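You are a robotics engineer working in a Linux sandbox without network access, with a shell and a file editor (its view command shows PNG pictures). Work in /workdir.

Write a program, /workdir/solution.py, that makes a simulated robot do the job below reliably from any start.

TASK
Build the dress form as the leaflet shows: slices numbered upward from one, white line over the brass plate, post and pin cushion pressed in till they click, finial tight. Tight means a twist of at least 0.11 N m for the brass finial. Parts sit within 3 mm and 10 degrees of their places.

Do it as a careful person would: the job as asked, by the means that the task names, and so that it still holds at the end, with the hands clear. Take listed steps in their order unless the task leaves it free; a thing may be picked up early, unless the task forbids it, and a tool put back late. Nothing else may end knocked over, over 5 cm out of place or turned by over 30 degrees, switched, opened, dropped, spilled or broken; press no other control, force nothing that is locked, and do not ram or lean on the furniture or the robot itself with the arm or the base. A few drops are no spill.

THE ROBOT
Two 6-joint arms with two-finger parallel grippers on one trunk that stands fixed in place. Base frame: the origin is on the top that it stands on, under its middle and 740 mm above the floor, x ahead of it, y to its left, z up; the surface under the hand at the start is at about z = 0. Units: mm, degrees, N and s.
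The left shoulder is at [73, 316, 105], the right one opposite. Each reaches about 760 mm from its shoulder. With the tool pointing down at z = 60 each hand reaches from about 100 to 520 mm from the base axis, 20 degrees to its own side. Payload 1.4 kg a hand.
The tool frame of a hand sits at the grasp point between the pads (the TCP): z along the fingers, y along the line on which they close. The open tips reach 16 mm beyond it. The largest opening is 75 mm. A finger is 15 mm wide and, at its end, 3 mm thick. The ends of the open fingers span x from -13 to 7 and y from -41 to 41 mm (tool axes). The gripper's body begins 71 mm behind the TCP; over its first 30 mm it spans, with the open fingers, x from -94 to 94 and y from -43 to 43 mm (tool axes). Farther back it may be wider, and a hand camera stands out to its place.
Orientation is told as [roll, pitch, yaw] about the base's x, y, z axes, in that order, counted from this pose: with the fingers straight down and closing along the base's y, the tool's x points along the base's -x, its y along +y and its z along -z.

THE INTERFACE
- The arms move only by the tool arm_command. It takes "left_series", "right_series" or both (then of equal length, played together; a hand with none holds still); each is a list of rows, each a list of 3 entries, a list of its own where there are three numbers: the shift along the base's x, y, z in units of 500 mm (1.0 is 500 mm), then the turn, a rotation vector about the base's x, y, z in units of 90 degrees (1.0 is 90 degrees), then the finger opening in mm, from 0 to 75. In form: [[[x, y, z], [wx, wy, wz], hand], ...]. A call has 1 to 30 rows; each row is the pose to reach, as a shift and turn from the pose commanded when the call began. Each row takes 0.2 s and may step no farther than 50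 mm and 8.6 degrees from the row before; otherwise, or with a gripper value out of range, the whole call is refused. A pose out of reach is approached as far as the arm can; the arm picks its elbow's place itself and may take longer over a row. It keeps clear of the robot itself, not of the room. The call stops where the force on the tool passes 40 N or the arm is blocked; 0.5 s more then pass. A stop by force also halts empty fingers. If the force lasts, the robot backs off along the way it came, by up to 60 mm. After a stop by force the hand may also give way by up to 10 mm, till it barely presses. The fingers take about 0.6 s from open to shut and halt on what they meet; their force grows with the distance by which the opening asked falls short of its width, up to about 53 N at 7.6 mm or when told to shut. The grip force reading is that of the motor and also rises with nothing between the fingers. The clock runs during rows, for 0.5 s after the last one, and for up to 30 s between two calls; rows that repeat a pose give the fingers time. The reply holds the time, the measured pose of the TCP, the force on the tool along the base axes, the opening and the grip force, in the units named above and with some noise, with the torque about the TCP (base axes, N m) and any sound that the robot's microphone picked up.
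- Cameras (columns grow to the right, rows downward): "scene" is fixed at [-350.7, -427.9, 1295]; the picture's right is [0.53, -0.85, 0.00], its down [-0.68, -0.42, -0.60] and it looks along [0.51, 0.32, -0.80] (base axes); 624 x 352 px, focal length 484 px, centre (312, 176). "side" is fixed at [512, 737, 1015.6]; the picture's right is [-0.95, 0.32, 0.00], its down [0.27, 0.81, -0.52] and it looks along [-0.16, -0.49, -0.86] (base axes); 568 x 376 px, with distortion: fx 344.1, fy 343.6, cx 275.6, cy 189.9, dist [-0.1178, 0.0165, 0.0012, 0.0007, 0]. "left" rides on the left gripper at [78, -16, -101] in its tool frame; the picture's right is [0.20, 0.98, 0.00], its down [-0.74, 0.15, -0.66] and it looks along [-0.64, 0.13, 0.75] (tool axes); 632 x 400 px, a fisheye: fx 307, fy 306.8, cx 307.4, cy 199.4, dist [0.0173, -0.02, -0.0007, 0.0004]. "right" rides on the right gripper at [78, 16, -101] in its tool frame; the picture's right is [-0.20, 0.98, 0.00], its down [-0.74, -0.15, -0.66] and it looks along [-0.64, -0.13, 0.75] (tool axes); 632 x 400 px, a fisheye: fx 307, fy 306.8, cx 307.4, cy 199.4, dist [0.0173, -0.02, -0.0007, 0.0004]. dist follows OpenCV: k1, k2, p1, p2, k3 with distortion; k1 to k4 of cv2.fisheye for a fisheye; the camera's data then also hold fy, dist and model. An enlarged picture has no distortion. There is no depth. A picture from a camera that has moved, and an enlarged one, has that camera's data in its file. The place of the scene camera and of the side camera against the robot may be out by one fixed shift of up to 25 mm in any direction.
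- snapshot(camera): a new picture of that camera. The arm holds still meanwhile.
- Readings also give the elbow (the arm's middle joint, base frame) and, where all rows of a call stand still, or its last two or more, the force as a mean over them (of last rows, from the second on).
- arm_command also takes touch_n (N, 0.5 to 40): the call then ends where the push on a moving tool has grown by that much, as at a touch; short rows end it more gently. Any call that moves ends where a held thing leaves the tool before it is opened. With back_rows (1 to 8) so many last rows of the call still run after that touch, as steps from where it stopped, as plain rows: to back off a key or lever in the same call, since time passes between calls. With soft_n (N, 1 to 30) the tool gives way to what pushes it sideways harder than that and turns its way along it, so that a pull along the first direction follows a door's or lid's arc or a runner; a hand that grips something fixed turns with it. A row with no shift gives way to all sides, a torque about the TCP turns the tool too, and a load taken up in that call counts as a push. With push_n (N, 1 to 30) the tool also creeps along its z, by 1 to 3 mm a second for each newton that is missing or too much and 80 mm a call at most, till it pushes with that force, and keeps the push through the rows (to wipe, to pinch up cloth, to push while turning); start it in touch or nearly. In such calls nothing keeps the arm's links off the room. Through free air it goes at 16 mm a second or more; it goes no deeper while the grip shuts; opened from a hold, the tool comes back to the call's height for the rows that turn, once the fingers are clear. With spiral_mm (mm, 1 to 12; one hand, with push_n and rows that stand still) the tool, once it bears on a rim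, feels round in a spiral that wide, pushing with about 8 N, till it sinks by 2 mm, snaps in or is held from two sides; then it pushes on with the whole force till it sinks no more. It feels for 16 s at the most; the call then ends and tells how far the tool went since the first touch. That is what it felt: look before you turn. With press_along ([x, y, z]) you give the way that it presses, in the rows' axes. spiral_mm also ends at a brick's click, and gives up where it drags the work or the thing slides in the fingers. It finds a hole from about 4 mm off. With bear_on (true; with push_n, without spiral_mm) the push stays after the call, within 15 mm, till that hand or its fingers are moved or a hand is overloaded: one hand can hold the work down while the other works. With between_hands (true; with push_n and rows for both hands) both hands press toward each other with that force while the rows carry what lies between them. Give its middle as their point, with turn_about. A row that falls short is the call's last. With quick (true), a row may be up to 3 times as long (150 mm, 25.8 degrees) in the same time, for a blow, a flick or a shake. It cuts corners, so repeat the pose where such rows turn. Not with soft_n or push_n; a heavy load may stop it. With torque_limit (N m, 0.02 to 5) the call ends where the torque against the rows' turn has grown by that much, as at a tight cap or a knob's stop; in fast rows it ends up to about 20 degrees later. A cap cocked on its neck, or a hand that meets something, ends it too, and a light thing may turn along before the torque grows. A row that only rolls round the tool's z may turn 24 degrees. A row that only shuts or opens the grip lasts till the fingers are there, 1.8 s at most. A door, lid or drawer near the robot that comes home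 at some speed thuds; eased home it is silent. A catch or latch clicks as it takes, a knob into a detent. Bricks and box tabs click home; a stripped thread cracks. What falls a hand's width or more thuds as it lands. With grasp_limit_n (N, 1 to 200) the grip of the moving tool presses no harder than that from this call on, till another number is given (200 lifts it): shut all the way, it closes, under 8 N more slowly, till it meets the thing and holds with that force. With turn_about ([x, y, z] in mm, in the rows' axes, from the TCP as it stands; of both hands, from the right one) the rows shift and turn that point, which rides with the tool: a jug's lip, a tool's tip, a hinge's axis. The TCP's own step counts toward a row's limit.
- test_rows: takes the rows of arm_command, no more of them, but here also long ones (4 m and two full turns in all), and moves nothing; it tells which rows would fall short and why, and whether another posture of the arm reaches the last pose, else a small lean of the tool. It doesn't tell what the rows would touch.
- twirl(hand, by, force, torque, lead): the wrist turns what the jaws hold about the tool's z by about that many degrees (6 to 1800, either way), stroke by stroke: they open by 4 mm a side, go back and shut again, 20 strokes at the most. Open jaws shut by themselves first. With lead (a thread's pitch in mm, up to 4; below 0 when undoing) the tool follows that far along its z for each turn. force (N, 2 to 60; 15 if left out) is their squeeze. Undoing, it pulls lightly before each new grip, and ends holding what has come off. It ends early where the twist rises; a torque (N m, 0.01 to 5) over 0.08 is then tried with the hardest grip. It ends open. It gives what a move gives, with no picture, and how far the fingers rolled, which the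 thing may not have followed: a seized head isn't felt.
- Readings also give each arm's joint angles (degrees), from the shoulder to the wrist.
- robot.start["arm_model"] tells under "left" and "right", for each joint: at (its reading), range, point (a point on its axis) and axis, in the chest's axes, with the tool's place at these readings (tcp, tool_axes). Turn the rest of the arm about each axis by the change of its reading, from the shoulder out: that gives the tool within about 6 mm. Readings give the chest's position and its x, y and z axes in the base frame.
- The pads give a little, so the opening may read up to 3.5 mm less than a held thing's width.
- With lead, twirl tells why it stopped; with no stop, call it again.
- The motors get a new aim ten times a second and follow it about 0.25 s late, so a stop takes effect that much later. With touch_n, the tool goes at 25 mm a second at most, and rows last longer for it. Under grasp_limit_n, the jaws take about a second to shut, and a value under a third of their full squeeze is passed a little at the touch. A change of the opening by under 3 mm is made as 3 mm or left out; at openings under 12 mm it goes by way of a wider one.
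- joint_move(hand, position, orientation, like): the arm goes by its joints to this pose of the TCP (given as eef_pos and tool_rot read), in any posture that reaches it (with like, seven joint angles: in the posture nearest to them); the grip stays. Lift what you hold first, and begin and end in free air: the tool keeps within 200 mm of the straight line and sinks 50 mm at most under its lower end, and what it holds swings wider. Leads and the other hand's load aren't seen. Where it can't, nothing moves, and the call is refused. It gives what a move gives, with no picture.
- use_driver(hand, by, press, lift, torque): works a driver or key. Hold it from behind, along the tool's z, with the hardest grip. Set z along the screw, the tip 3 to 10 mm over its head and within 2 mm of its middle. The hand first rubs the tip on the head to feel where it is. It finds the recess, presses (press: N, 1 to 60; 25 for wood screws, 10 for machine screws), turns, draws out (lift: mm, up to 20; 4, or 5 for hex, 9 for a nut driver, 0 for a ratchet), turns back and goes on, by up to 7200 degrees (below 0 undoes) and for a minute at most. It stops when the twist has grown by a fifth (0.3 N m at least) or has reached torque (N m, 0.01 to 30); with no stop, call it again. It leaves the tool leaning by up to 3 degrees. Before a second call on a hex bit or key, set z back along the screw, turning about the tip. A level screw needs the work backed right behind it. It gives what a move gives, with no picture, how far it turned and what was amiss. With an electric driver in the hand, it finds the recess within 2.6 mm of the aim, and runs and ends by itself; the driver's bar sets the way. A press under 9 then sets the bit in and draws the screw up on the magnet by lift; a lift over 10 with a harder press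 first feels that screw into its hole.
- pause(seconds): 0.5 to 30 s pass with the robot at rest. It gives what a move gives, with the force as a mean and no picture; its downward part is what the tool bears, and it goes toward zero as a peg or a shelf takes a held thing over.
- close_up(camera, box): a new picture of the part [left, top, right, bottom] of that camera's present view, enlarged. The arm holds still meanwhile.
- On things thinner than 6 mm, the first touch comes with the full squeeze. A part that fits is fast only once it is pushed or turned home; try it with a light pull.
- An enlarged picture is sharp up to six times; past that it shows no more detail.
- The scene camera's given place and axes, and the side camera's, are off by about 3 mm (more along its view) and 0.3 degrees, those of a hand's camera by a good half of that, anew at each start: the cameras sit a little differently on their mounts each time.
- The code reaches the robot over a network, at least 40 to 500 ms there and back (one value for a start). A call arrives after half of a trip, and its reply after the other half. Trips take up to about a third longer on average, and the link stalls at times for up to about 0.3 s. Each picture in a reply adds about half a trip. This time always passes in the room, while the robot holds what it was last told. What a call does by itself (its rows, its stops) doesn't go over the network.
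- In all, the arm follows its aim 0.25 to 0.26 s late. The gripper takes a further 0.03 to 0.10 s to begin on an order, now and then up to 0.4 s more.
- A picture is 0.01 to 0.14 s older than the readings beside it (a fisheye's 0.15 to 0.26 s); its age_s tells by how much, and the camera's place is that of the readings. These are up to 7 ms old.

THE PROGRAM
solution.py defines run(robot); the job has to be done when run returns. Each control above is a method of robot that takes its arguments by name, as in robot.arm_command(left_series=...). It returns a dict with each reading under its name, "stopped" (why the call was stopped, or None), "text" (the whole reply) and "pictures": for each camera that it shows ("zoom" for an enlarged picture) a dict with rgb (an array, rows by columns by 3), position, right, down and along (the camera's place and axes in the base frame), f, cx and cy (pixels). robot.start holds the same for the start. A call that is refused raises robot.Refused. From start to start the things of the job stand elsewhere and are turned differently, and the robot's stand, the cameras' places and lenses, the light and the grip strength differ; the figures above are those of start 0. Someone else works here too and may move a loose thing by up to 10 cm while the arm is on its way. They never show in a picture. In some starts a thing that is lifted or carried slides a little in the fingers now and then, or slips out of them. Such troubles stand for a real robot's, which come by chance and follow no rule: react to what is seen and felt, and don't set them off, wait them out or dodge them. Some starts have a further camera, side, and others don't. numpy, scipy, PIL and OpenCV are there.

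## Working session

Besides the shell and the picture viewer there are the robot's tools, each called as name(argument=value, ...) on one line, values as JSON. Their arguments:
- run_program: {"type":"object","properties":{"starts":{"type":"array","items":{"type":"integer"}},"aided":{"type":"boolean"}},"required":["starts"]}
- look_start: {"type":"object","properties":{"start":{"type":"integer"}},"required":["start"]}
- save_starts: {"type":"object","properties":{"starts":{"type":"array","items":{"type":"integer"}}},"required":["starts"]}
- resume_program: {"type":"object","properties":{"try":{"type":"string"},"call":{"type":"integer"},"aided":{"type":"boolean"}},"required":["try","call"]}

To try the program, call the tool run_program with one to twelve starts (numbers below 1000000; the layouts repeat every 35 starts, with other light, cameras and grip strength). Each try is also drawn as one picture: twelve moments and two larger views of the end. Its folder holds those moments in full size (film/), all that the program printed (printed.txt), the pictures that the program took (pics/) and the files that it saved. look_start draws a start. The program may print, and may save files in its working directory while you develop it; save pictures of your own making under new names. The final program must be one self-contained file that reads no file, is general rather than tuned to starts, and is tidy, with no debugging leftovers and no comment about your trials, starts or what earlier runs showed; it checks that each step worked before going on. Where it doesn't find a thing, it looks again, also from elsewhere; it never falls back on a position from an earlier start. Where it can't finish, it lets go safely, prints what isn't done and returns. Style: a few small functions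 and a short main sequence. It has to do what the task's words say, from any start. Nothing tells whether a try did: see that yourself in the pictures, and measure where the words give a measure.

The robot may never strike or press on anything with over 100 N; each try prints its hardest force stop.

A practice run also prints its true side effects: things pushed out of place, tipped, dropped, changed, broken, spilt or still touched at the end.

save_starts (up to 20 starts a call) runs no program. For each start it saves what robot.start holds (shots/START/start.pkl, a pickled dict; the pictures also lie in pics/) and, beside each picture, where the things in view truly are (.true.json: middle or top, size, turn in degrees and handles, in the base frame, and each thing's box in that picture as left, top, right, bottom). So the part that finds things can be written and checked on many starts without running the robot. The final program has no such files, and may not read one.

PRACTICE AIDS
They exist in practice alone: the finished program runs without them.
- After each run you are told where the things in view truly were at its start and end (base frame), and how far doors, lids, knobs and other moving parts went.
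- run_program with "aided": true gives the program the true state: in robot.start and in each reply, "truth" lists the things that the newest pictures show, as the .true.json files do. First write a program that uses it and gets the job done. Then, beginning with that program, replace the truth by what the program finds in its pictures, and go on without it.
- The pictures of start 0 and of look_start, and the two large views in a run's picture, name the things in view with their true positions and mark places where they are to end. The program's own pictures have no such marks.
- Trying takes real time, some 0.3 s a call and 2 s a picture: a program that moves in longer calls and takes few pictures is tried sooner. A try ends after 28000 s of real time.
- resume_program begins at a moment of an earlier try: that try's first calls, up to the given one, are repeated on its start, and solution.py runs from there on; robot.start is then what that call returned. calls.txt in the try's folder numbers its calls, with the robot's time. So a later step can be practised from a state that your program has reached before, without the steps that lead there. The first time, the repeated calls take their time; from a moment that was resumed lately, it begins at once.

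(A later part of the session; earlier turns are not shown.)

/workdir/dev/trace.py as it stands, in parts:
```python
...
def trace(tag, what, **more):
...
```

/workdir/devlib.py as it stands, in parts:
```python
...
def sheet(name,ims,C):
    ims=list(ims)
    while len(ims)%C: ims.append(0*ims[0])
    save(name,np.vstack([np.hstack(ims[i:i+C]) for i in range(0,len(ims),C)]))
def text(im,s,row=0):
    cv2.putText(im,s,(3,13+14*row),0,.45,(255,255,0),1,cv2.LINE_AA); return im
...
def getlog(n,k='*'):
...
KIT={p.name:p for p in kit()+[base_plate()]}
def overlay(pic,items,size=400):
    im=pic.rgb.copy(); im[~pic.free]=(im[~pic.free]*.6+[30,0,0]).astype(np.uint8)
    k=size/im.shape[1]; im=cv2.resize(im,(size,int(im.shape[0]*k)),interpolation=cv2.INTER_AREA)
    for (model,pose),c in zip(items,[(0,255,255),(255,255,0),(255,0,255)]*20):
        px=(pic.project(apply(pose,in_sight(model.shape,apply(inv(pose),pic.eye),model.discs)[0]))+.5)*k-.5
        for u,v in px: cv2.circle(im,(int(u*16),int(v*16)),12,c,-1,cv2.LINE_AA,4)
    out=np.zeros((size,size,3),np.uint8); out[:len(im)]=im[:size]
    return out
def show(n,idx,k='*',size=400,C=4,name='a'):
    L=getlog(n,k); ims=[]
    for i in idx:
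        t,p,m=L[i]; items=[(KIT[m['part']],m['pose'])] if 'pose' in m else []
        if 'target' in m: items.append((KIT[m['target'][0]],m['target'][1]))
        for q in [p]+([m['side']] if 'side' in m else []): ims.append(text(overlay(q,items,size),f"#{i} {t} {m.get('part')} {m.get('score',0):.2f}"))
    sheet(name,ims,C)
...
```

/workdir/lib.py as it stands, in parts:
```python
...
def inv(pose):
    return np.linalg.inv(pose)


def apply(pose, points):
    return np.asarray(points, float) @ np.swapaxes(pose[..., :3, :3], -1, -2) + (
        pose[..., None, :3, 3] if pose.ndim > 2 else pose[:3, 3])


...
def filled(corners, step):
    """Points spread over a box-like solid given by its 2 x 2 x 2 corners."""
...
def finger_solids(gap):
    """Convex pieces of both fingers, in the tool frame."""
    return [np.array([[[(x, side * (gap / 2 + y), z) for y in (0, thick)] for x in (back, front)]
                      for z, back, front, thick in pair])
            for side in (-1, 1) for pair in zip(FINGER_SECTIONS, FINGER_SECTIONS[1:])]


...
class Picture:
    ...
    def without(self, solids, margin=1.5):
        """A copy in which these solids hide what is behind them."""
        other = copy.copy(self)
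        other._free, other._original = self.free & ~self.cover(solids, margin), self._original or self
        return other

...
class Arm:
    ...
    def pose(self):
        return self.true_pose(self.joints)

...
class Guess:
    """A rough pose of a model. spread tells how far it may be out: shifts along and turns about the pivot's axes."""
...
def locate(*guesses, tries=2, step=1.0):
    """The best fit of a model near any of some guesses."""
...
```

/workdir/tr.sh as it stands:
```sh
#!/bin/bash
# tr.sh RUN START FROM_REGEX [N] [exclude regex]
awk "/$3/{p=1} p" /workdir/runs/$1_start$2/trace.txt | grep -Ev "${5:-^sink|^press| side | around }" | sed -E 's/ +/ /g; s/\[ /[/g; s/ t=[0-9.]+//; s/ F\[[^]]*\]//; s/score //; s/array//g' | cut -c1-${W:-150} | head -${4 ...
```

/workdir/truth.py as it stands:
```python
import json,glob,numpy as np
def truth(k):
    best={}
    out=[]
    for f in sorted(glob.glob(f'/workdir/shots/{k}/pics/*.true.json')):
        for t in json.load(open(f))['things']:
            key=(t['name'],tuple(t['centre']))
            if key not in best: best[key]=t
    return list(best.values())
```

View /workdir/v/a.png

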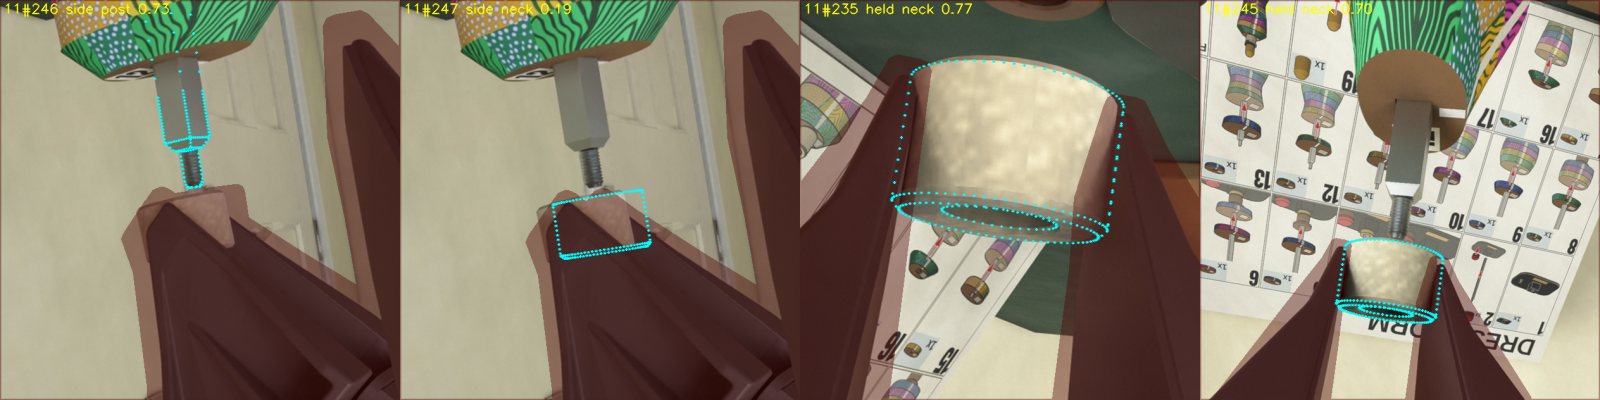

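```bash
cd /workdir && python3 - <<'E'
import glob,re,collections
S=collections.defaultdict(list); stuck=collections.Counter()
for f in sorted(glob.glob('runs/039*/trace.txt')+glob.glob('runs/04[01]*/trace.txt')+glob.glob('runs/035*/trace.txt')):
    cur=None; per=collections.defaultdict(list)
    for l in open(f):
        m=re.match(r"== mount \{'part': '([^']+)'",l)
        if m: cur=m[1]
        m=re.match(r"#\d+ side (.+) score ([-\d.]+)",l)
        if m and m[1]==cur and cur!='post': per[cur].append(float(m[2]))
        if l.startswith('STUCK'): stuck[(f[5:16],cur)]+=1
    for k,v in per.items(): S[k].append(sum(x>0.45 for x in v)/len(v))
for k,v in S.items(): print(k,' '.join(f'{x:.1f}' for x in v))
print(stuck)
E
grep -n "def finger_solids" -A14 src/a_geom.py src/b_pic.py | cut -d- -f3- ; grep -n "^PALM\|^MOTOR\|^FINGER" src/*.py; cat src/e_fit.py
```

```text
pin cushion 1.0 1.0 1.0 1.0 1.0 0.3 1.0 0.8 1.0 0.7 1.0 1.0 1.0 1.0 1.0 1.0
collar 1.0 0.0 0.0 1.0 1.0 1.0 1.0 1.0 0.5 1.0 1.0 1.0 0.7 1.0 1.0
stem 1.0 1.0 1.0 1.0 1.0 1.0 1.0 1.0 1.0 1.0 1.0 1.0 1.0 1.0 1.0
slice 1 1.0 1.0 1.0 1.0 1.0 1.0 1.0 1.0 1.0 1.0 1.0 1.0 1.0 1.0 1.0
slice 2 1.0 1.0 1.0 1.0 1.0 1.0 1.0 1.0 1.0 1.0 1.0 1.0 1.0 1.0 1.0
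slice 3 1.0 1.0 1.0 1.0 1.0 1.0 1.0 1.0 1.0 1.0 1.0 1.0 1.0 1.0 1.0
slice 4 1.0 1.0 1.0 1.0 1.0 1.0 1.0 1.0 1.0 1.0 1.0 1.0 1.0 1.0 1.0
slice 5 1.0 1.0 1.0 1.0 1.0 1.0 1.0 1.0 1.0 1.0 1.0 1.0 1.0 1.0 1.0
slice 6 1.0 1.0 1.0 1.0 1.0 1.0 1.0 1.0 1.0 1.0 1.0 1.0 1.0 1.0 1.0
slice 7 1.0 1.0 1.0 1.0 1.0 1.0 1.0 1.0 1.0 1.0 1.0 1.0 1.0 1.0 1.0
slice 8 1.0 1.0 1.0 1.0 1.0 1.0 1.0 1.0 1.0 1.0 1.0 1.0 1.0 1.0 1.0
slice 9 1.0 1.0 1.0 1.0 1.0 1.0 1.0 1.0 1.0 1.0 1.0 1.0 1.0 1.0 1.0
slice 10 1.0 1.0 1.0 1.0 1.0 1.0 1.0 1.0 1.0 1.0 1.0 1.0 1.0 1.0 1.0
slice 11 1.0 1.0 1.0 1.0 1.0 1.0 1.0 1.0 1.0 1.0 1.0 1.0 1.0 1.0 1.0
slice 12 1.0 1.0 1.0 1.0 1.0 1.0 1.0 1.0 1.0 1.0 1.0 1.0 1.0 1.0 1.0
neck 0.5 0.0 1.0 1.0 1.0 1.0 0.0 1.0 1.0 1.0 1.0 0.0 1.0 1.0 1.0
neck ring 1.0 0.0 0.0 1.0 1.0 1.0 1.0 0.7 1.0 1.0 1.0 0.5 1.0 1.0 1.0
finial 1.0 1.0 1.0 1.0 1.0 1.0 1.0 1.0 1.0 1.0 0.0 1.0 1.0 1.0 1.0
Counter({('039_start11', 'neck'): 9, ('035_start1/', 'neck'): 8, ('035_start7/', 'pin cushion'): 3, ('039_start11', 'pin cushion'): 3, ('039_start16', 'post'): 2, ('039_start10', 'finial'): 1, ('039_start13', 'post'): 1, ('039_start14', 'post'): 1})
src/a_geom.py:185:def finger_solids(gap):
    """Convex pieces of both fingers, in the tool frame."""
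    return [np.array([[[(x, side * (gap / 2 + y), z) for y in (0, thick)] for x in (back, front)]
                      for z, back, front, thick in pair])
            for side in (-1, 1) for pair in zip(FINGER_SECTIONS, FINGER_SECTIONS[1:])]


PALM = box((-94, 12), (-45, 45), (-95, -71))
MOTOR = box((-85, -12), (-31, 31), (-195, -95))
src/a_geom.py:141:FINGER_SECTIONS = [(16, -9, 7, 3), (6, -14, 7, 5), (-20, -36, 8, 12), (-48, -66, 10, 19),
src/a_geom.py:192:PALM = box((-94, 12), (-45, 45), (-95, -71))
src/a_geom.py:193:MOTOR = box((-85, -12), (-31, 31), (-195, -95))


# ---------------------------------------------------------------- fitting known shapes to pictures
# A shape is a table of samples: point, tangent (zero on a smooth wall), the normals of the two faces
# that meet there, and 1 or -1 where the left side is known to be brighter or darker.

def edge(corners, normal=UP, other=None, bright=0, step=2.0):
    """Samples along straight lines."""
    corners, rows = np.array(corners, float), []
    for a, b in zip(corners, corners[1:]):
        count = max(2, int(norm(b - a) / step))
        rows += [[*(a + (b - a) * (i + 0.5) / count), *unit(b - a), *normal, *(normal if other is None else other), bright]
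                 for i in range(count)]
    return np.array(rows)


def patch(xs, ys, z, bright, step=1.5):
    """The rim of a rectangle that is brighter or darker than the face it lies on."""
    return edge([(xs[i], ys[j], z) for i, j in ((0, 0), (1, 0), (1, 1), (0, 1), (0, 0))], bright=bright, step=step)


def oval(z, front, back=None, side=None, power=2.0):
    """A level, counter-clockwise outline around the z axis."""
    x, y, _ = toward(np.arange(0.0, 360, 5)).T
    sizes = np.where(x > 0, front, back or front), side or front
    radius = (np.abs(x) ** power + np.abs(y) ** power) ** (-1 / power)
    return np.stack([x * radius * sizes[0], y * radius * sizes[1], 0 * x + z], 1)


def along(outline):
    return unit(np.roll(outline, -1, -2) - np.roll(outline, 1, -2))


def rim(outline, normal, other, bright=0):
    every = max(1, round(1.5 / norm(outline[1] - outline[0])))
    columns = np.broadcast_arrays(outline, along(outline), normal, other)
    return np.hstack([*columns, np.full((len(outline), 1), bright)])[::every]


def loft(outlines):
    """Samples of the solid between outlines, given from the bottom up."""
    rings = np.array(outlines)
    walls = unit(np.cross(along(rings[:-1] + rings[1:]), rings[1:] - rings[:-1]))
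    faces = [-UP, *walls, UP]
    rows = [rim(ring, below, above) for ring, below, above in zip(rings, faces, faces[1:])
            if np.mean(np.sum(below * above, -1)) < 0.8]
    for low, high, wall in zip(rings, rings[1:], walls):
        count = int(norm(high - low).mean() / 1.5) + 1
        rows += [np.hstack([low + (high - low) * (i + 0.5) / count, 0 * wall, wall, wall, 0 * wall[:, :1]])
                 for i in range(count)]
    return np.concatenate(rows)


def in_sight(shape, eye, discs):
    """The samples that show as an edge from the eye, with their tangents; discs (z, radius) may hide them."""
    points, tangents, normal, other = np.split(shape[:, :12], 4, 1)
    view = unit(eye - points)
    facing = np.maximum(np.sum(normal * view, 1), np.sum(other * view, 1))
    smooth = ~tangents.any(1)
    seen = np.where(smooth, np.abs(facing) < 0.045, facing > 0.04)
    for z, radius in discs:
        way = (z - points[:, 2]) / (view[:, 2] + 1e-9)
        seen &= (way < 0.1) | (norm((points + way[:, None] * view)[:, :2]) > radius)
    across = unit(np.where(smooth[:, None], normal, np.cross(view, tangents)))
    return points[seen], across[seen], np.cross(across, view)[seen], shape[seen, 12]


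def seen_edges(model, pose, picture):
    """Evenly spread points on the model's edges that a picture shows: points, directions across and ahead, brighter side."""
    points, across, ahead, bright = in_sight(model.shape, apply(inv(pose), picture.eye), model.discs)
    points, across, ahead = apply(pose, points), across @ pose[:3, :3].T, ahead @ pose[:3, :3].T
    pixels = picture.project(points)
    cells = np.rint(pixels / max(1, picture.focal[0] / norm(pose[:3, 3] - picture.eye)))
    keep = np.unique(cells @ [1e5, 1], return_index=True)[1]
    keep = np.sort(keep[picture.shows(pixels[keep])])
    return points[keep], across[keep], ahead[keep], bright[keep]


def edge_offsets(model, pose, picture, reach):
    """Where the picture has each edge of the model: points, directions across, offsets (mm), and clarity."""
    points, across, ahead, bright = seen_edges(model, pose, picture)
    if len(points) < 8:
        return np.zeros((0, 3)), np.zeros((0, 3)), np.zeros(0), np.zeros(0)
    at = picture.project(points)
    by_across, by_ahead = picture.project(points + np.array([across, ahead])) - at
    scale = np.median(norm(by_across))
    step = max(reach / 10, 0.35 / scale)
    offsets = np.arange(-12, 13) * step
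    line = at[:, None] + offsets[:, None] * by_across[:, None]
    image = picture.smoothed(step * scale)
    colours = np.mean([picture.colours(line + side * by_ahead[:, None], image) for side in (-0.6, 0, 0.6)], 0)
    change = colours[:, 2:] - colours[:, :-2]
    strength = np.where(bright[:, None], bright[:, None] * change.sum(2) / 1.7, norm(change)).clip(0)
    strength *= picture.shows(line[:, 1:-1]) * max(1, 1 / (step * scale))
    rows = np.arange(len(at))
    best = 1 + (np.sqrt(strength) * np.exp(-(offsets[1:-1] / (12 * step)) ** 2))[:, 1:-1].argmax(1)
    before, peak, after = (strength[rows, best + i] for i in (-1, 0, 1))
    between_steps = np.clip((after - before) / np.maximum(2 * (2 * peak - before - after), 1e-6), -1, 1)
    clarity = peak ** 2 / (peak ** 2 + 0.08 ** 2) * (peak >= np.maximum(before, after))
    return points, across, offsets[best + 1] + between_steps * step, clarity


@dataclass
class Guess:
    """A rough pose of a model. spread tells how far it may be out: shifts along and turns about the pivot's axes."""
    model: object
    pose: np.ndarray
    pictures: list
    spread: tuple
    pivot: np.ndarray = None

    def __post_init__(self):
        self.pivot = frame(at=self.pose[:3, 3]) if self.pivot is None else self.pivot

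    def centre(self, pose):
        return (pose @ inv(self.pose) @ self.pivot)[:3, 3]

    def gone(self, pose):
        return np.concatenate([self.centre(pose) - self.pivot[:3, 3], rotvec(pose @ inv(self.pose))])

    @property
    def firmness(self):
        axes = block_diag(self.pivot[:3, :3], self.pivot[:3, :3])
        return axes * np.array(self.spread, float) ** -2.0 @ axes.T


def fit_together(guesses, starts, play, reach):
    """Moves models onto their edges in the same views, each of which may be out by its play (mm).

    Returns the poses and, for each model, how well each of its edge points is met.
    """
    poses, shifts, views = list(starts), np.zeros((len(play), 3)), 6 * len(guesses)
    firmness = block_diag(*(guess.firmness for guess in guesses), np.diag(np.repeat(play, 3) ** -2.0))
    grain = min(norm(guesses[0].pivot[:3, 3] - picture.eye) / picture.focal[0] for picture in guesses[0].pictures)
    for span in np.geomspace(reach, min(reach, 1.0), 4).repeat(2):
        rows, centres = [], [guess.centre(pose) for guess, pose in zip(guesses, poses)]
        for k, (guess, pose) in enumerate(zip(guesses, poses)):
            for i, picture in enumerate(guess.pictures):
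                points, across, offsets, clarity = edge_offsets(guess.model, shifted(pose, shifts[i]), picture, span)
                slopes = np.zeros((len(points), len(firmness)))
                slopes[:, 6 * k:6 * k + 6] = np.hstack([across, np.radians(np.cross(points - centres[k], across))])
                slopes[:, views + 3 * i:views + 3 * i + 3] = across
                rows.append((slopes, offsets, clarity, np.full(len(points), k)))
        slopes, offsets, clarity, owner = map(np.concatenate, zip(*rows))
        gone = np.concatenate([guess.gone(pose) for guess, pose in zip(guesses, poses)] + [shifts.ravel()])
        step, width = np.zeros(len(firmness)), max(span / 4, grain / 2)
        for scale in (2 * width, width, width, width):
            weight = clarity / (1 + ((offsets - slopes @ step) / scale) ** 2) ** 2 / (9 * width ** 2)
            step = np.linalg.solve(slopes.T * weight @ slopes + firmness, slopes.T @ (weight * offsets) - firmness @ gone)
        poses = [shifted(turned(pose, by[3:], centre), by[:3]) for pose, centre, by in zip(poses, centres, step[:views].reshape(-1, 6))]
        shifts += step[views:].reshape(-1, 3)
    met = clarity * np.exp(-((offsets - slopes @ step) / max(0.6, 1.2 * grain)) ** 2)
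    return poses, [met[owner == k] for k in range(len(guesses))]


def share(met):
    return float(met.sum() / max(20, len(met)))


def likely_poses(guess, step):
    """The shifted poses within a guess's spread that lay most of its edges on edges of the pictures, with their merits."""
    counts = (2.2 * np.array(guess.spread[:3]) / step).astype(int)
    grid = (np.moveaxis(np.indices(2 * counts + 1), 0, -1) - counts) * step
    moves, total, seen = grid.reshape(-1, 3) @ guess.pivot[:3, :3].T, 0.0, 0
    for picture in guess.pictures:
        points, _, ahead, _ = seen_edges(guess.model, guess.pose, picture)
        every = len(points) // 150 + 1
        if len(points) > 8:
            points, ahead, seen = points[::every], ahead[::every], seen + len(points)
            at = picture.project(points)
            angle, slopes = np.radians(2 * heading(picture.project(points + ahead) - at)), picture.project(points + np.eye(3)[:, None]) - at
            lines = picture.colours(at + np.tensordot(moves, slopes, 1), picture.lines(step * np.median(norm(slopes).max(0))))
            total = total + every * (lines[..., 0] @ np.cos(angle) + lines[..., 1] @ np.sin(angle))
    merit = np.reshape(total - 0.01 * max(seen, 1) * norm(grid / guess.spread[:3]).ravel() ** 2, grid.shape[:3])
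    peaks = np.flatnonzero(merit == ndimage.maximum_filter(merit, 5))
    return [(merit.flat[i], guess, shifted(guess.pose, moves[i])) for i in peaks[np.argsort(-merit.flat[peaks])[:2]]]


@dataclass
class Fit:
    """A model's pose, the share of its edges that are met there, and the weight of that evidence."""
    pose: np.ndarray
    score: float
    weight: float


def locate(*guesses, tries=2, step=1.0):
    """The best fit of a model near any of some guesses."""
    starts, fits = sorted((start for guess in guesses for start in likely_poses(guess, step)), key=lambda start: -start[0]), []
    for _, guess, start in starts[:tries]:
        play = [picture.play if len(guess.pictures) > 1 else 0.01 for picture in guess.pictures]
        (pose,), (met,) = fit_together([guess], [start], play, 2.5 * step)
        doubt = 0.005 * guess.gone(pose) @ guess.firmness @ guess.gone(pose)
        fits.append(Fit(pose, share(met), np.sum(met - 0.35 - doubt)))
    return max(fits, key=lambda fit: fit.weight)


def locate_widely(guess, turns, spread, plain=0.75):
    """Like locate; where the model is not plainly there, it is also sought farther off and turned about the pivot's axes."""
    fit, axes = locate(guess), guess.pivot[:3, :3]
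    if fit.score > plain:
        return fit
    wide = [Guess(guess.model, turned(guess.pose, axes @ turn, guess.pivot[:3, 3]), guess.pictures, spread, guess.pivot) for turn in turns]
    other = locate(*wide, tries=8, step=2.0).pose
    other = locate(Guess(guess.model, other, guess.pictures, guess.spread, frame(axes, guess.centre(other))))
    return other if other.weight > 1.2 * fit.weight and other.score > fit.score + 0.04 else fit
```

```bash
cd /workdir && W=150 ./tr.sh 039 11 "== mount .'part': 'slice 11'," 40 '^press| around |^error|^sink|^at|^grip|^put|^==|^!!'; echo;  W=150 ./tr.sh 035 1 "== mount .'part': 'slice 12'," 30 '^press| around |^error|^sink|^at|^grip|^put|^==|^!!'
```

```text
fetch left [304.7 288.7 332.1] gap 26.7 part=slice 11 cost=[7.7 7.1] tilt=40.0
#209 look slice 11 1.07 at [254.4 -10.6 9.5] lean 0 moved [0.6 -0.8 1.7] [1.1 -0.2 -0. ]
#210 held slice 11 0.81 at [233.9 -8.7 65.3] lean 2 moved [1.5 0.1 -0.3] [1.6 0.1 0.1]
#211 held slice 11 0.88 at [331.3 312.1 285.9] lean 1 moved [0.2 0.3 -0.2] [1. 0.2 -0. ]
#212 held slice 11 0.87 at [331.1 314.3 271.8] lean 1 moved [0. 0.1 0.2] [0.5 0. -0.1]
#213 side post 0.81 at [328.3 313.9 9.4] lean 0 moved [-2.9 0.1 1.4] [-0. -0. 0.]
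#214 side slice 11 0.65 at [331.9 313.9 272.2] lean 1 moved [0.8 -0.4 0.4] [0. -0. 0.]
#215 align slice 11 0.82 at [331.3 314.5 271.7] lean 1 moved [0.3 0.2 -0.1] [0.2 -0.1 -0.1] | post [330.6 313.5 7.7] 0.81
#216 seat slice 11 0.87 at [331.7 313.5 200.5] lean 0 moved [1.1 -0. 0.7] [0.2 -0.3 0.9]
fetch left [307.4 294.5 337.5] gap 21.6 part=slice 12 cost=[4.8 4.4] tilt=40.0
#217 look slice 12 1.07 at [88.6 630.4 0.8] lean 0 moved [-1.6 2.3 1.2] [0.9 -0.4 0.1]
#218 held slice 12 0.90 at [101.2 611.8 52.9] lean 2 moved [-1.2 1.5 -0.4] [1.8 -2.4 0.4]
#219 held slice 12 0.85 at [330.8 315. 287.3] lean 1 moved [-0.2 -0.3 -0. ] [-0.6 -0.1 0.1]
#220 held slice 12 0.92 at [331.1 313.5 268.9] lean 0 moved [0.4 -0.2 0.1] [-0.3 -0.1 -0.1]
#221 side post 0.80 at [328.3 314. 9.4] lean 0 moved [-2.3 -0.2 1.7] [-0. -0. 0.]
#222 side slice 12 0.88 at [331. 313.3 269. ] lean 0 moved [-0. -0.2 0. ] [0. -0.1 0. ]
#223 align slice 12 0.89 at [331.2 313.6 268.9] lean 0 moved [0.1 0. -0. ] [0. -0.1 -0. ] | post [330.8 314.2 7.7] 0.84
#224 seat slice 12 0.77 at [330.7 314. 213.2] lean 0 moved [-0. -0.3 0.5] [0.1 -0.2 0. ]
fetch left [303.6 313.3 337.4] gap 18.2 part=neck cost=[0.4 0. ] tilt=40.0
#225 look neck 0.77 at [301.6 -78.6 1. ] lean 1 moved [0.9 -3.4 2.2] [-0.2 0.3 -0. ]
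#226 held neck 0.70 at [294.3 -56. 55.2] lean 0 moved [-0.1 -0.1 0.2] [-0.2 -0. 0. ]
FAILED the neck slipped out of the fingers {}
#227 base base 0.75 at [331.5 311.2 9.5] lean 0 moved [0.8 -3. 1.8] [-0.1 -0. -0.5]
#228 seat neck 0.24 at [331.3 311.5 226.9] lean 0 moved [-0.1 0. -0.7] [-0. -0.1 0. ]
#229 seat neck 0.09 at [331.4 311.5 253.3] lean 0 moved [-0. 0. 0.6] [-0. 0. 0.]
found [369. 253. 0.] {'neck': (np.float64(0.59), ([408., 211., 17.]))}
fetch left [279.3 378.1 166.8] gap 75.0 part=neck cost=[0.4 0. ] tilt=40.0
#234 look neck 0.85 at [409.1 211.5 9.1] lean 0 moved [1.1 0.8 1.3] [0.9 0.1 0. ]
#235 held neck 0.77 at [394.5 191.2 66.8] lean 3 moved [-1.1 -2.6 2.5] [-2.9 1.4 0. ]
#236 held neck 0.74 at [330.1 310.6 289.6] lean 1 moved [-2.6 0.5 0.3] [-0.8 0.1 -0.2]
#237 held neck 0.64 at [331.4 311.5 272.7] lean 0 moved [-0.1 0. -0.2] [0.2 0.2 0. ]
#238 side post 0.70 at [328.8 312.9 9.5] lean 0 moved [-0.7 -0. 0.9] [-0. 0. 0.]
#239 side neck 0.24 at [331.4 311.4 271.5] lean 0 moved [-0. -0. -1.1] [0. -0. -0.]
#240 align neck 0.70 at [331.4 311.4 272.7] lean 0 moved [0. -0. 0.] [0.2 0.1 0. ] | post [329.7 313. 8.5] 0.69
#241 held neck 0.66 at [328.4 312.8 271.6] lean 0 moved [0.1 0.1 0.6] [0.1 0.1 -0. ]
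#242 side post 0.73 at [328.9 313.9 9.4] lean 0 moved [-1.2 0.4 1. ] [-0. -0. 0.]
#243 side neck 0.01 at [328.4 312.8 271.6] lean 0 moved [0. -0. -0.] [-0. -0. 0.]
#244 align neck 0.68 at [328.4 312.9 271.6] lean 0 moved [0. 0. 0.] [0.1 -0. -0. ] | post [330.1 313.5 8.4] 0.74
#245 held neck 0.70 at [329.5 313. 270.2] lean 0 moved [-0.1 0. -0.5] [0. 0. -0.]
#246 side post 0.73 at [328.8 313.8 9.4] lean 0 moved [-1.1 0.6 1.2] [-0. -0. 0.]

restage left [302.7 272.3 335.5] gap 21.4 part=slice 12 to=[130. 640. 0.] cost=13.6
#191 look slice 12 1.09 at [451.3 217.3 0.6] lean 1 moved [1. -2.3 -0.2] [-0.3 -0.5 0.2]
#192 held slice 12 0.88 at [450.3 239.9 55.2] lean 1 moved [0.2 -0.5 -0.1] [-0.1 0.5 -0.2]
#193 held slice 12 0.79 at [107.1 643.8 57.1] lean 1 moved [0.3 -0.3 -0.3] [-1. -0. 0.2]
#194 look slice 12 1.09 at [129.8 640.4 0.8] lean 1 moved [-0.2 0.4 0.8] [-0.5 -0.3 0.3]
fetch left [104.7 653.3 78.2] gap 17.5 part=slice 12 cost=[5.8 4.3] tilt=40.0
#195 look slice 12 1.14 at [128. 639.8 0.6] lean 1 moved [-1.8 -0.6 -0.1] [-0.1 0.7 -0.4]
#196 held slice 12 0.79 at [147.2 633.3 57.6] lean 2 moved [-1. -0. -0.2] [-1.1 0.2 0.2]
#197 held slice 12 0.80 at [323.5 256. 283.2] lean 1 moved [0.3 0.2 -0. ] [0.7 -0.1 -0.2]
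#198 held slice 12 0.84 at [323.3 253.7 270.1] lean 0 moved [0.2 -0. 0. ] [0.2 -0.1 -0.1]
#199 side post 0.79 at [321.1 254.5 9.5] lean 0 moved [-1.7 0.3 2.3] [-0. 0. -0.]
#200 side slice 12 0.95 at [323.1 253.9 270. ] lean 0 moved [-0.3 0.2 -0.1] [0. -0. 0.]
#201 align slice 12 0.90 at [323.4 253.7 270.1] lean 1 moved [0.1 -0. -0. ] [0.1 -0.1 -0.1] | post [323.2 254. 7.3] 0.75
#202 seat slice 12 0.83 at [323. 254.7 212.7] lean 0 moved [-0.2 0.7 0.4] [0. -0. -0.2]
fetch left [294.8 253.3 337.2] gap 18.7 part=neck cost=[1.4 0.1] tilt=45.0
#203 look neck 0.88 at [353.9 -193.2 2.3] lean 1 moved [1.3 -3.7 2.8] [-0.4 0.2 0. ]
#204 held neck 0.63 at [353.3 -164. 57.4] lean 1 moved [-0.2 5.1 1.2] [1.3 0.5 -0. ]
#205 held neck 0.85 at [325. 253.2 285.5] lean 2 moved [0.9 -0. -0.6] [0.4 -0.8 0. ]
#206 held neck 0.77 at [323.7 253.8 269.5] lean 0 moved [0.4 -0. -0.3] [0.2 0.1 0. ]
#207 side post 0.79 at [321.5 255.2 9.4] lean 0 moved [-1.7 1. 2.2] [-0. -0. 0.]
#208 side neck 0.40 at [324.6 253.5 268.4] lean 0 moved [0.9 -0.3 -1.1] [0. 0. 0.]
#209 align neck 0.79 at [323.8 253.8 269.5] lean 0 moved [0.1 -0. -0. ] [0. -0. 0.] | post [323.3 254.2 7.1] 0.76
wiggle left [316.8 254.7 266.7] gap 26.4 
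STUCK left [317.7 254.8 264.9] gap 26.4 
#210 held neck 0.86 at [323. 255.7 273. ] lean 1 moved [-0.2 0. 0.4] [0.1 0.4 -0. ]
#211 held neck 0.84 at [322.9 253.4 283.6] lean 0 moved [-0.2 -0.1 0.1] [0. 0. 0.]
#212 held neck 0.82 at [323.6 254.4 269.4] lean 0 moved [-0.1 0. -0.3] [-0. 0.1 -0. ]
#213 side post 0.80 at [321.5 255.2 9.4] lean 0 moved [-1.9 0.6 2.2] [-0. 0. -0.]
#214 side neck 0.37 at [324. 254.3 269.1] lean 0 moved [0.4 -0.1 -0.3] [0. 0. 0.]
#215 align neck 0.83 at [323.6 254.5 269.4] lean 0 moved [-0. 0. 0.] [-0. 0. -0.] | post [323.5 254.6 7.1] 0.79
```

```bash
cd /workdir && W=170 ./tr.sh 039 11 "== mount .'part': 'pin cushion'," 60 '^press| around |^==|^!!'
```

```text
restage left [318.5 333.9 89.4] gap 50.1 part=pin cushion to=[350. 480. 8.] cost=5.0
#11 look pin cushion 0.79 at [562.2 691.1 3.7] lean 0 moved [4.9 5.7 -0. ] [-1.1 1.8 -0. ]
at left [559.7 689.2 21.5] gap 50.1 off=[0.9 -0.6 -0.9]
gripped left [559.6 690.3 20.6] gap 34.5 want=36.7
#12 held pin cushion 0.72 at [543.2 680.6 56.2] lean 1 moved [-0.3 0. -1.1] [-0.1 0.3 -0.1]
#13 held pin cushion 0.71 at [353.7 461.3 66.2] lean 0 moved [-0. 0.1 -0.2] [-0.5 0.1 0. ]
put left [350.4 477.7 26. ] gap 34.5 off=[-0. 0.1 0.3]
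#14 look pin cushion 0.77 at [349.8 479. 7.8] lean 1 moved [-0.2 -1. -0.2] [-0.4 -0.3 -0. ]
fetch left [351.8 456.7 79.8] gap 48.5 part=pin cushion cost=[0.4 0.1] tilt=10.0
#15 look pin cushion 0.80 at [350. 476.7 8.4] lean 1 moved [0.2 -2.3 0.6] [-0.6 -0.7 0. ]
at left [349.4 476.3 25.9] gap 48.5 off=[-0.3 -0.7 0.6]
gripped left [348.1 476.3 25.9] gap 34.6 want=36.7
#16 held pin cushion 0.85 at [344.3 481.1 67.2] lean 0 moved [-0.2 0.2 -0.4] [0.8 0.9 -0. ]
#17 held pin cushion 0.84 at [283.1 296.2 42.2] lean 0 moved [0.2 0.3 0.2] [-0.2 0.5 -0. ]
#18 held pin cushion 0.83 at [278.4 295.2 27. ] lean 0 moved [0. -0.3 -0.2] [0. -0. 0.]
#19 side base 0.53 at [330.5 310.5 12.3] lean 0 moved [-1.8 -2.9 3.1] [0. -0. -0.]
#20 side pin cushion 0.50 at [278.7 295.3 26.6] lean 0 moved [0.3 0.1 -0.3] [0. -0. -0.]
#21 align pin cushion 0.69 at [278.9 295.2 26.5] lean 0 moved [0.5 0. -0.5] [-0.1 -0.2 0. ] | base [332.3 313.5 9. ] 0.61
error left [277.4 295.1 44.9] gap 34.6 error=[0.4 0.4 1. ] turn=[-0.3 0.1 -0.1]
#22 held pin cushion 0.86 at [279.5 295.3 25.2] lean 0 moved [-0.2 0.2 0.1] [0. 0.2 -0. ]
#23 side base 0.53 at [330.4 310.4 12.4] lean 0 moved [-1.8 -3.4 3.4] [0. -0. -0.]
#24 side pin cushion 0.51 at [279.5 295.4 25.2] lean 0 moved [0. 0.2 0.1] [0. -0. 0.]
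#25 align pin cushion 0.72 at [279.4 295.3 25.3] lean 0 moved [-0.1 0. 0.2] [0. -0.1 -0. ] | base [332.3 313.9 9. ] 0.60
error left [278.2 295. 43.4] gap 34.6 error=[0. 0.1 -0.2] turn=[-0. 0.2 -0.1]
sink left [277.5 294.5 39.2] gap 34.6 depth=-0.6 lead=0.0 off=[-0.9 -0.5] turn=[-0. 0.1 -0.3]
sink left [278.3 295.1 36. ] gap 34.6 depth=2.6 lead=0.3 off=[-0.1 0.2] turn=[-0.1 -0.1 -0.1]
sink left [278.8 294.3 32. ] gap 34.6 depth=6.6 lead=0.0 off=[0.4 -0.7] turn=[-0. -0. -0.2]
sink left [278.8 294.5 28.1] gap 34.6 depth=10.5 lead=0.0 off=[0.5 -0.5] turn=[-0. -0. -0.2]
STUCK left [279.1 295.2 25.7] gap 34.6 
#26 held pin cushion 0.87 at [270. 295.3 31.3] lean 3 moved [0.1 -0.1 -0. ] [0.1 0.2 0. ]
#27 held pin cushion 0.83 at [280.5 295. 38.6] lean 0 moved [-0.1 0.1 0. ] [0.1 0. -0. ]
#28 held pin cushion 0.83 at [279.6 295.3 25.3] lean 0 moved [-0. 0.2 0. ] [0.1 -0. -0. ]
#29 side base 0.52 at [330.2 310.1 12.4] lean 0 moved [-2.3 -3.3 3.3] [0. -0. 0.]
#30 side pin cushion 0.48 at [280.2 295.5 25.1] lean 0 moved [0.6 0.2 -0.1] [0. -0. -0.]
#31 align pin cushion 0.71 at [279.6 295.3 25.3] lean 0 moved [0. 0.1 -0. ] [0. -0.1 -0. ] | base [332.4 313.4 9.1] 0.64
error left [278.5 294.9 43.3] gap 34.6 error=[0.3 -0.3 -0.4] turn=[-0.1 -0.1 -0. ]
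sink left [280.4 294.3 41.5] gap 34.6 depth=-2.8 lead=1.7 off=[1.9 -0.2] turn=[0.2 -0.3 -0.1]
sink left [279. 294.7 38.1] gap 34.6 depth=0.6 lead=1.6 off=[0.6 0.2] turn=[0.1 -0.2 -0. ]
sink left [278.9 295. 34.7] gap 34.6 depth=4.0 lead=0.2 off=[0.5 0.5] turn=[0.1 -0.5 0.1]
sink left [279.1 295.3 31.2] gap 34.6 depth=7.5 lead=0.1 off=[0.6 0.8] turn=[0.1 -0.5 0.1]
sink left [278.6 294.6 27.2] gap 34.6 depth=11.5 lead=0.0 off=[0.1 0.1] turn=[0.1 -0.6 0.1]
STUCK left [278.8 293.9 25.7] gap 34.6 
#32 held pin cushion 0.82 at [269.6 295.4 31.3] lean 3 moved [0. -0.1 -0. ] [-0. 0.2 0. ]
#33 held pin cushion 0.84 at [280.8 294.3 38.7] lean 0 moved [-0. -0. 0.1] [0.1 0.1 0. ]
#34 held pin cushion 0.83 at [279.8 294.8 25.6] lean 0 moved [0.1 0.3 0.2] [-0. 0.1 -0. ]
#35 side base 0.52 at [330.1 310.2 12.4] lean 0 moved [-2.1 -3.6 3.2] [0. -0. 0.]
#36 side pin cushion 0.46 at [280.2 294.9 25.6] lean 0 moved [0.4 0.1 -0.1] [0. -0. 0.]
#37 align pin cushion 0.72 at [279.9 294.9 25.6] lean 0 moved [0.1 0.1 -0. ] [-0. -0.2 -0. ] | base [332.1 313.8 9.2] 0.64
error left [278.5 294.3 43.4] gap 34.6 error=[-0.8 -0.3 -0.2] turn=[-0. 0.2 0.1]
sink left [278.6 295.1 40.6] gap 34.6 depth=-2.0 lead=0.7 off=[0.7 0.4] turn=[-0.1 -0.1 0.2]
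sink left [278. 294.7 38.1] gap 34.6 depth=0.5 lead=0.7 off=[0.2 -0. ] turn=[-0.1 -0. 0.2]
sink left [278.8 295. 34.3] gap 34.6 depth=4.2 lead=0.0 off=[1. 0.3] turn=[-0.1 -0.3 0.2]
sink left [278.9 294.8 30.5] gap 34.6 depth=8.0 lead=0.0 off=[1. 0.1] turn=[-0.1 -0.2 0.2]
sink left [278.9 294.9 27.3] gap 34.6 depth=11.2 lead=0.3 off=[1. 0.2] turn=[-0.1 -0.2 0.2]
STUCK left [278.7 294.1 25.7] gap 34.6 
#38 held pin cushion 0.85 at [268.4 295. 31. ] lean 3 moved [-0.1 -0.2 -0.1] [0.1 0.4 0. ]
#39 held pin cushion 0.82 at [280.7 294.4 38.4] lean 0 moved [-0.2 -0.3 -0.3] [0.1 0.1 0. ]
#40 held pin cushion 0.86 at [279.6 295.6 25.5] lean 0 moved [-0.1 0.5 0. ] [-0.1 0.1 -0. ]
#41 side base 0.53 at [330. 310.2 12.4] lean 0 moved [-2.1 -3.2 3.5] [0. -0. 0.]
#42 side pin cushion 0.45 at [279.9 295.9 25.4] lean 0 moved [0.4 0.3 -0.1] [0. -0. 0.]
```

```bash
cd /workdir && awk '/^#25 align/{p=1} p' runs/039_start11/trace.txt | grep -E "^press|^STUCK|^!!|^== " | sed -E 's/ +/ /g; s/\[ /[/g; s/ t=[0-9.]+//' | cut -c1-150 | awk 'NR<=9 || (NR>=24 && NR<=36)'; for f in runs/039*/trace.txt runs/035*/trace.txt; do python3 - $f <<'E'
import sys,re
cur=None; out=[]; last=None
for l in open(sys.argv[1]):
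    m=re.match(r"== mount \{'part': '([^']+)'",l)
    if m: cur=m[1]
    m=re.match(r"press.*F\[(.*?)\].*force=(\d+)",l)
    if m: last=(int(m[2]),float(m[1].split()[-1]))
    if ('click' in l or 'snap' in l) and cur: out.append(f"{cur[:4]} click after {last}"); last=None
print(sys.argv[1][5:16],out)
E
done
```

```text
press left [278.4 294.9 26.8] F[0.4 -1.5 5.4] gap 34.6 force=6
press left [278.2 294.2 26.3] F[2. 0.8 9.4] gap 34.6 force=11
press left [277.7 294.6 25.7] F[1.2 0.4 13.9] gap 34.6 force=16
press left [277.4 294.4 25.4] F[1.2 0.2 18.6] gap 34.6 force=21
press left [276.5 293.8 23.3] F[1.4 0.7 19.9] gap 34.6 force=26
press left [273.8 293.8 20.4] F[2.1 0.8 24.8] gap 34.6 force=31
press left [273.5 294.4 20.3] F[3.4 0. 28. ] gap 34.6 force=36
STUCK left [279.1 295.2 25.7] F[-0.2 -0.2 4.9] gap 34.6 
press left [278.5 294.3 26.3] F[-0.3 -0.3 6.1] gap 34.6 force=6
STUCK left [278.7 294.1 25.7] F[0.4 0.2 6. ] gap 34.6 
press left [278. 294.2 26.5] F[1.7 1. 5.8] gap 34.6 force=6
press left [277.7 294. 26. ] F[0. 0.9 11.9] gap 34.6 force=11
press left [277.4 294.1 25.6] F[0.9 0.6 16.2] gap 34.6 force=16
!! call 255 ['heard: snap'] None
press left [276.9 293.6 24.1] F[0.9 -0.3 21.5] gap 34.6 force=21
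!! call 256 ['heard: pop'] None
!! call 257 ['heard: snap'] None
== checkpoint call 259 cpu=199 before after mount pin cushion
== mount {'part': 'post', 'cpu': 199}
press left [328.3 312.7 214.2] F[0.5 -0.2 6.6] gap 9.2 force=6
press left [328. 312.4 213.3] F[0.1 -1. 12. ] gap 9.2 force=11
!! call 325 ['heard: snap'] None
039_start10 ['pin  click after (16, 15.3)', 'post click after (11, 10.1)']
039_start11 ['pin  click after (16, 16.2)', 'pin  click after (21, 21.5)', 'post click after (11, 12.0)']
039_start12 ['pin  click after (16, 17.4)', 'post click after (11, 10.4)']
039_start13 ['pin  click after (11, 11.5)', 'post click after (11, 9.0)']
039_start14 ['pin  click after (6, 6.8)', 'post click after (11, 10.8)']
039_start16 ['pin  click after (11, 11.2)', 'post click after (11, 9.6)']
039_start4/ ['pin  click after (11, 12.2)', 'post click after (11, 11.4)']
039_start7/ ['pin  click after (11, 11.7)', 'post click after (11, 10.6)']
039_start8/ ['pin  click after (11, 10.2)', 'post click after (11, 11.4)']
039_start9/ ['pin  click after (11, 11.3)', 'post click after (11, 9.1)']
035_start1/ ['pin  click after (11, 10.3)', 'post click after (11, 10.6)']
035_start10 []
035_start11 []
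035_start16 []
035_start17 ['pin  click after (11, 8.8)', 'post click after (21, 19.5)']
035_start18 ['pin  click after (16, 14.6)', 'post click after (16, 13.6)']
035_start3/ ['pin  click after (6, 7.7)', 'post click after (11, 9.6)']
035_start6/ ['pin  click after (11, 12.2)', 'post click after (11, 11.1)']
035_start7/ []
035_start9/ []
```

```bash
cd /workdir && export OMP_NUM_THREADS=1 OPENBLAS_NUM_THREADS=1 && W=170 ./tr.sh 039 11 "== clear_way" 24 '^press| around |^!!|^sink'; python3 -c "
from devlib import *
show(39,[25,26,10],k=11,size=400,C=4)"
```

```text
== clear_way {'part': (), 'cpu': 145}
restage left [459.9 605. 69.5] gap 75.0 part=slice 10 to=[250. 580. 8.] cost=9.3
#1 look slice 10 1.09 at [203.7 386. 0.8] lean 0 moved [-1.3 0.9 0.7] [-0.6 1. 0. ]
at left [220.3 383.7 24.8] gap 25.0 off=[0.5 -1.7 0.9]
FAILED the fingers missed the slice 10 {}
#2 base base 0.72 at [319.2 341.3 10.1] lean 1 moved [0.9 1.3 1. ] [0. 0. -0.]
restage left [282.6 355.3 101.2] gap 75.0 part=slice 10 to=[250. 580. 8.] cost=10.0
#3 look slice 10 -0.58 at [194.7 386.3 1.4] lean 1 moved [-9. 0.3 0.6] [-0.1 0.2 0.2]
FAILED the slice 10 is not where it was {}
#4 base base 0.71 at [319.2 341.2 10.3] lean 1 moved [0. -0.1 0.2] [0. 0. 0.]
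found [204. 386. 0.] {'slice 10': (0.99, ([146., 403., 7.]))}
== checkpoint call 112 cpu=172 before after clear_way ()
== turn_base {'part': (), 'cpu': 172}
#9 base base 0.71 at [318.3 339.6 10.7] lean 1 moved [-0.9 -1.5 0.4] [-0. 0. -0.4]
#10 base base 0.73 at [331.6 313.3 10.4] lean 0 moved [0.8 -4.2 -0.3] [0. 0. 0.4]
== checkpoint call 124 cpu=175 before after turn_base ()
== mount {'part': 'pin cushion', 'cpu': 175}
restage left [318.5 333.9 89.4] gap 50.1 part=pin cushion to=[350. 480. 8.] cost=5.0
#11 look pin cushion 0.79 at [562.2 691.1 3.7] lean 0 moved [4.9 5.7 -0. ] [-1.1 1.8 -0. ]
at left [559.7 689.2 21.5] gap 50.1 off=[0.9 -0.6 -0.9]
gripped left [559.6 690.3 20.6] gap 34.5 want=36.7
#12 held pin cushion 0.72 at [543.2 680.6 56.2] lean 1 moved [-0.3 0. -1.1] [-0.1 0.3 -0.1]
#13 held pin cushion 0.71 at [353.7 461.3 66.2] lean 0 moved [-0. 0.1 -0.2] [-0.5 0.1 0. ]
put left [350.4 477.7 26. ] gap 34.5 off=[-0. 0.1 0.3]
```

View /workdir/v/a.png

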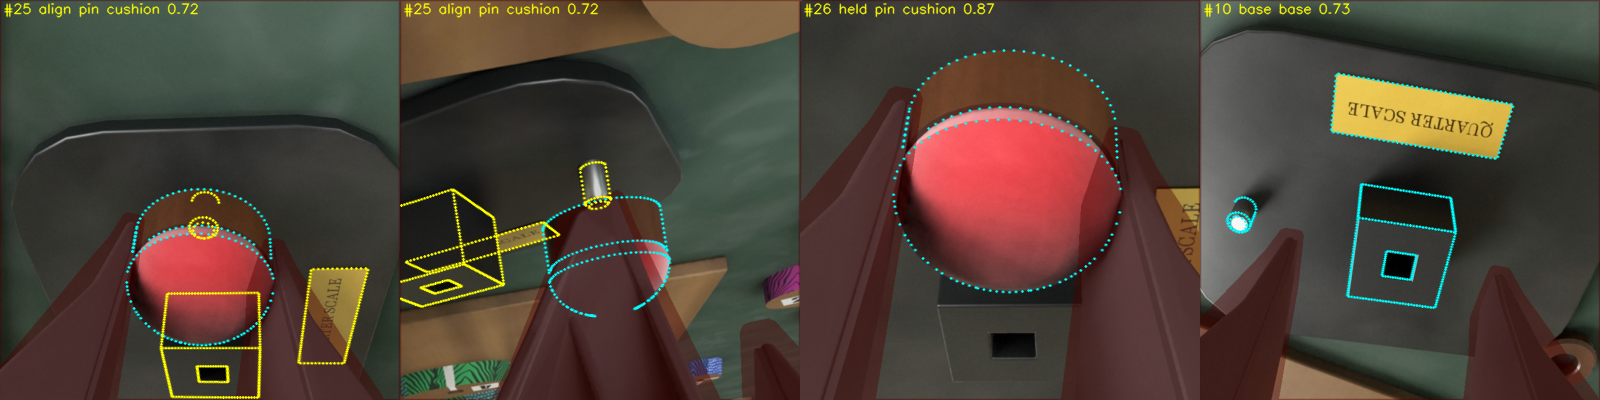

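```bash
cd /workdir && export OMP_NUM_THREADS=1 OPENBLAS_NUM_THREADS=1 && cat > t_sm.py <<'E'
from devlib import *
import sys
lib.trace=lambda *a,**k:None
ims=[]
for n,k in [(39,11),(39,4),(39,7),(35,1),(35,17),(35,18),(39,16)]:
    L=getlog(n,k); seen={}
    for i,(t,p,m) in enumerate(L):
        if t=='held': own=p
        if t=='side' and m['part'] in('neck','collar','neck ring','finial','pin cushion') and seen.get(m['part'],0)<1 and not(n==35 and m['part']=='pin cushion'):
            seen[m['part']]=seen.get(m['part'],0)+1
            hand=own.pose@inv(own.mount); F=[apply(hand,filled(s,20)) for s in finger_solids(own.gap)]
            near=F[:len(F)//2] if (inv(hand)@p.pose)[1,3]<0 else F[len(F)//2:]
            p._free=None; out=[]
            for solids,mg in ((F,3),(F,1),(near,1),(near,0)):
                q=p.without(solids,mg); f=locate(Guess(KIT[m['part']],m['was'],[q],(3,3,3,.3,.3,.3)),tries=4,step=1.5)
                d=hand[:3,:3].T@(f.pose-m['was'])[:3,3]; out.append(f'{f.score:.2f} {d[0]:5.1f}{d[2]:5.1f}')
                if solids is near and mg==1 and m['score']<.5: ims.append(text(overlay(q,[(KIT[m['part']],f.pose)],260),f"{k} {m['part']} {f.score:.2f}"))
            print(n,k,f"{m['part']:11s} was {m['score']:.2f} |",' | '.join(out),flush=True)
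    del L
sheet('a',ims[:12],6)
E
python3 t_sm.py
```

```text
39 11 pin cushion was 0.50 | 0.39  -0.3  0.4 | 0.55   0.5  0.2 | 0.55   0.5  0.2 | 0.49   0.4  0.3
39 11 collar      was 0.73 | 0.71   0.2  0.4 | 0.70   0.2  0.5 | 0.63   0.2  0.5 | 0.62   0.2  0.5
39 11 neck        was 0.24 | 0.25   0.8  0.8 | 0.40   0.7  0.9 | 0.61  -2.2  3.7 | 0.59  -2.1  3.7
39 11 neck ring   was 0.57 | 0.61   0.2  0.0 | 0.60   0.2  0.1 | 0.49  -0.4 -0.5 | 0.47  -0.4 -0.5
39 11 finial      was 0.88 | 0.77   0.8 -1.7 | 0.85   0.8 -1.6 | 0.84   0.8 -1.6 | 0.76   0.8 -1.6
39 4 pin cushion was 0.82 | 0.82   0.4 -0.9 | 0.80   0.4 -1.0 | 0.80   0.4 -1.0 | 0.79   0.5 -0.8
39 4 collar      was 0.74 | 0.83   1.2 -1.5 | 0.69   1.3 -1.6 | 0.69   1.3 -1.6 | 0.69   1.5 -1.7
39 4 neck        was 0.81 | 0.82  -0.0 -0.1 | 0.82  -0.0 -0.1 | 0.82  -0.0 -0.1 | 0.74  -0.0 -0.1
39 4 neck ring   was 0.79 | 0.76   0.6 -0.9 | 0.67   0.6 -0.9 | 0.67   0.6 -0.9 | 0.75   0.6 -1.0
39 4 finial      was 0.97 | 0.89   0.7 -0.8 | 0.97   0.7 -0.8 | 0.97   0.7 -0.8 | 0.92   0.7 -0.8
39 7 pin cushion was 0.81 | 0.84  -0.3  0.6 | 0.67  -0.3  0.7 | 0.52  -0.4  1.2 | 0.51  -0.4  1.1
39 7 collar      was 0.51 | 0.48   0.2  0.8 | 0.58   0.1  0.9 | 0.49  -0.1  0.6 | 0.43  -0.1  0.6
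39 7 neck        was 0.34 | 0.33  -0.2 -0.2 | 0.73   0.2 -0.6 | 0.68   0.3 -0.8 | 0.70   0.4 -0.8
39 7 neck ring   was 0.47 | 0.53   0.3  1.0 | 0.41   0.3  0.9 | 0.48  -0.2  0.4 | 0.40   4.8  4.4
39 7 finial      was 0.24 | 0.19  -0.9 -1.0 | 0.25  -0.2 -1.6 | 0.25  -0.2 -1.6 | 0.62  -3.8 -5.6
35 1 collar      was 0.92 | 0.92   0.8 -0.8 | 0.79   0.9 -0.8 | 0.72   0.9 -0.8 | 0.68   0.9 -0.8
35 1 neck        was 0.40 | 0.43   0.2  1.3 | 0.76  -1.3  2.9 | 0.74  -1.4  2.9 | 0.69  -1.4  2.9
35 1 neck ring   was 0.54 | 0.54   0.5 -0.2 | 0.54   0.5 -0.2 | 0.49   3.8  4.7 | 0.50   3.8  4.7
35 1 finial      was 0.91 | 0.91  -0.4 -0.1 | 0.94  -0.4 -0.2 | 0.87  -0.4 -0.2 | 0.83  -0.3 -0.2
35 17 collar      was 0.00 | 0.00  -0.0  0.0 | 0.72   0.1  0.5 | 0.61   0.0  0.6 | 0.60   0.2  0.5
35 17 neck        was 0.00 | 0.00   0.0  0.0 | 0.68   0.7  0.7 | 0.53  -0.1  1.4 | 0.55  -0.2  1.4
35 17 neck ring   was 0.00 | 0.00  -0.0 -0.0 | 0.24   1.2  1.5 | 0.39  -2.0 -3.2 | 0.38  -1.9 -3.3
35 17 finial      was 0.83 | 0.83  -0.1 -0.4 | 0.84  -0.1 -0.5 | 0.72   0.0 -0.6 | 0.62  -0.0 -0.5
35 18 collar      was 0.00 | 0.00  -0.0  0.0 | 0.69   0.3 -0.7 | 0.65   0.3 -0.7 | 0.65   0.4 -0.7
35 18 neck        was 0.79 | 0.80   0.7  0.1 | 0.87   0.7  0.1 | 0.78   0.8  0.1 | 0.81   0.8  0.1
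35 18 neck ring   was 0.26 | 0.26   0.1 -0.3 | 0.68   0.2 -0.1 | 0.46   2.7  5.4 | 0.48   2.7  5.4
35 18 finial      was 0.73 | 0.76   0.1 -1.0 | 0.87   0.1 -0.9 | 0.81   0.2 -1.0 | 0.81   0.1 -0.9
39 16 pin cushion was 0.91 | 0.79  -0.1  0.6 | 0.69  -0.1  0.6 | 0.49  -0.3  0.8 | 0.51  -0.3  0.8
39 16 collar      was 0.59 | 0.59  -0.4 -0.4 | 0.71   0.4 -1.1 | 0.52   0.4 -1.1 | 0.52   0.4 -1.1
39 16 neck        was 0.64 | 0.64   0.6  0.4 | 0.81   0.3  0.7 | 0.51   0.4  0.6 | 0.54   0.4  0.6
39 16 neck ring   was 0.60 | 0.64   0.1 -0.1 | 0.59   0.4 -0.6 | 0.41   0.2 -0.8 | 0.43   0.1 -0.9
39 16 finial      was 0.66 | 0.76  -1.4 -2.1 | 0.70  -1.4 -2.1 | 0.78   0.1 -3.4 | 0.71   0.1 -3.4
```

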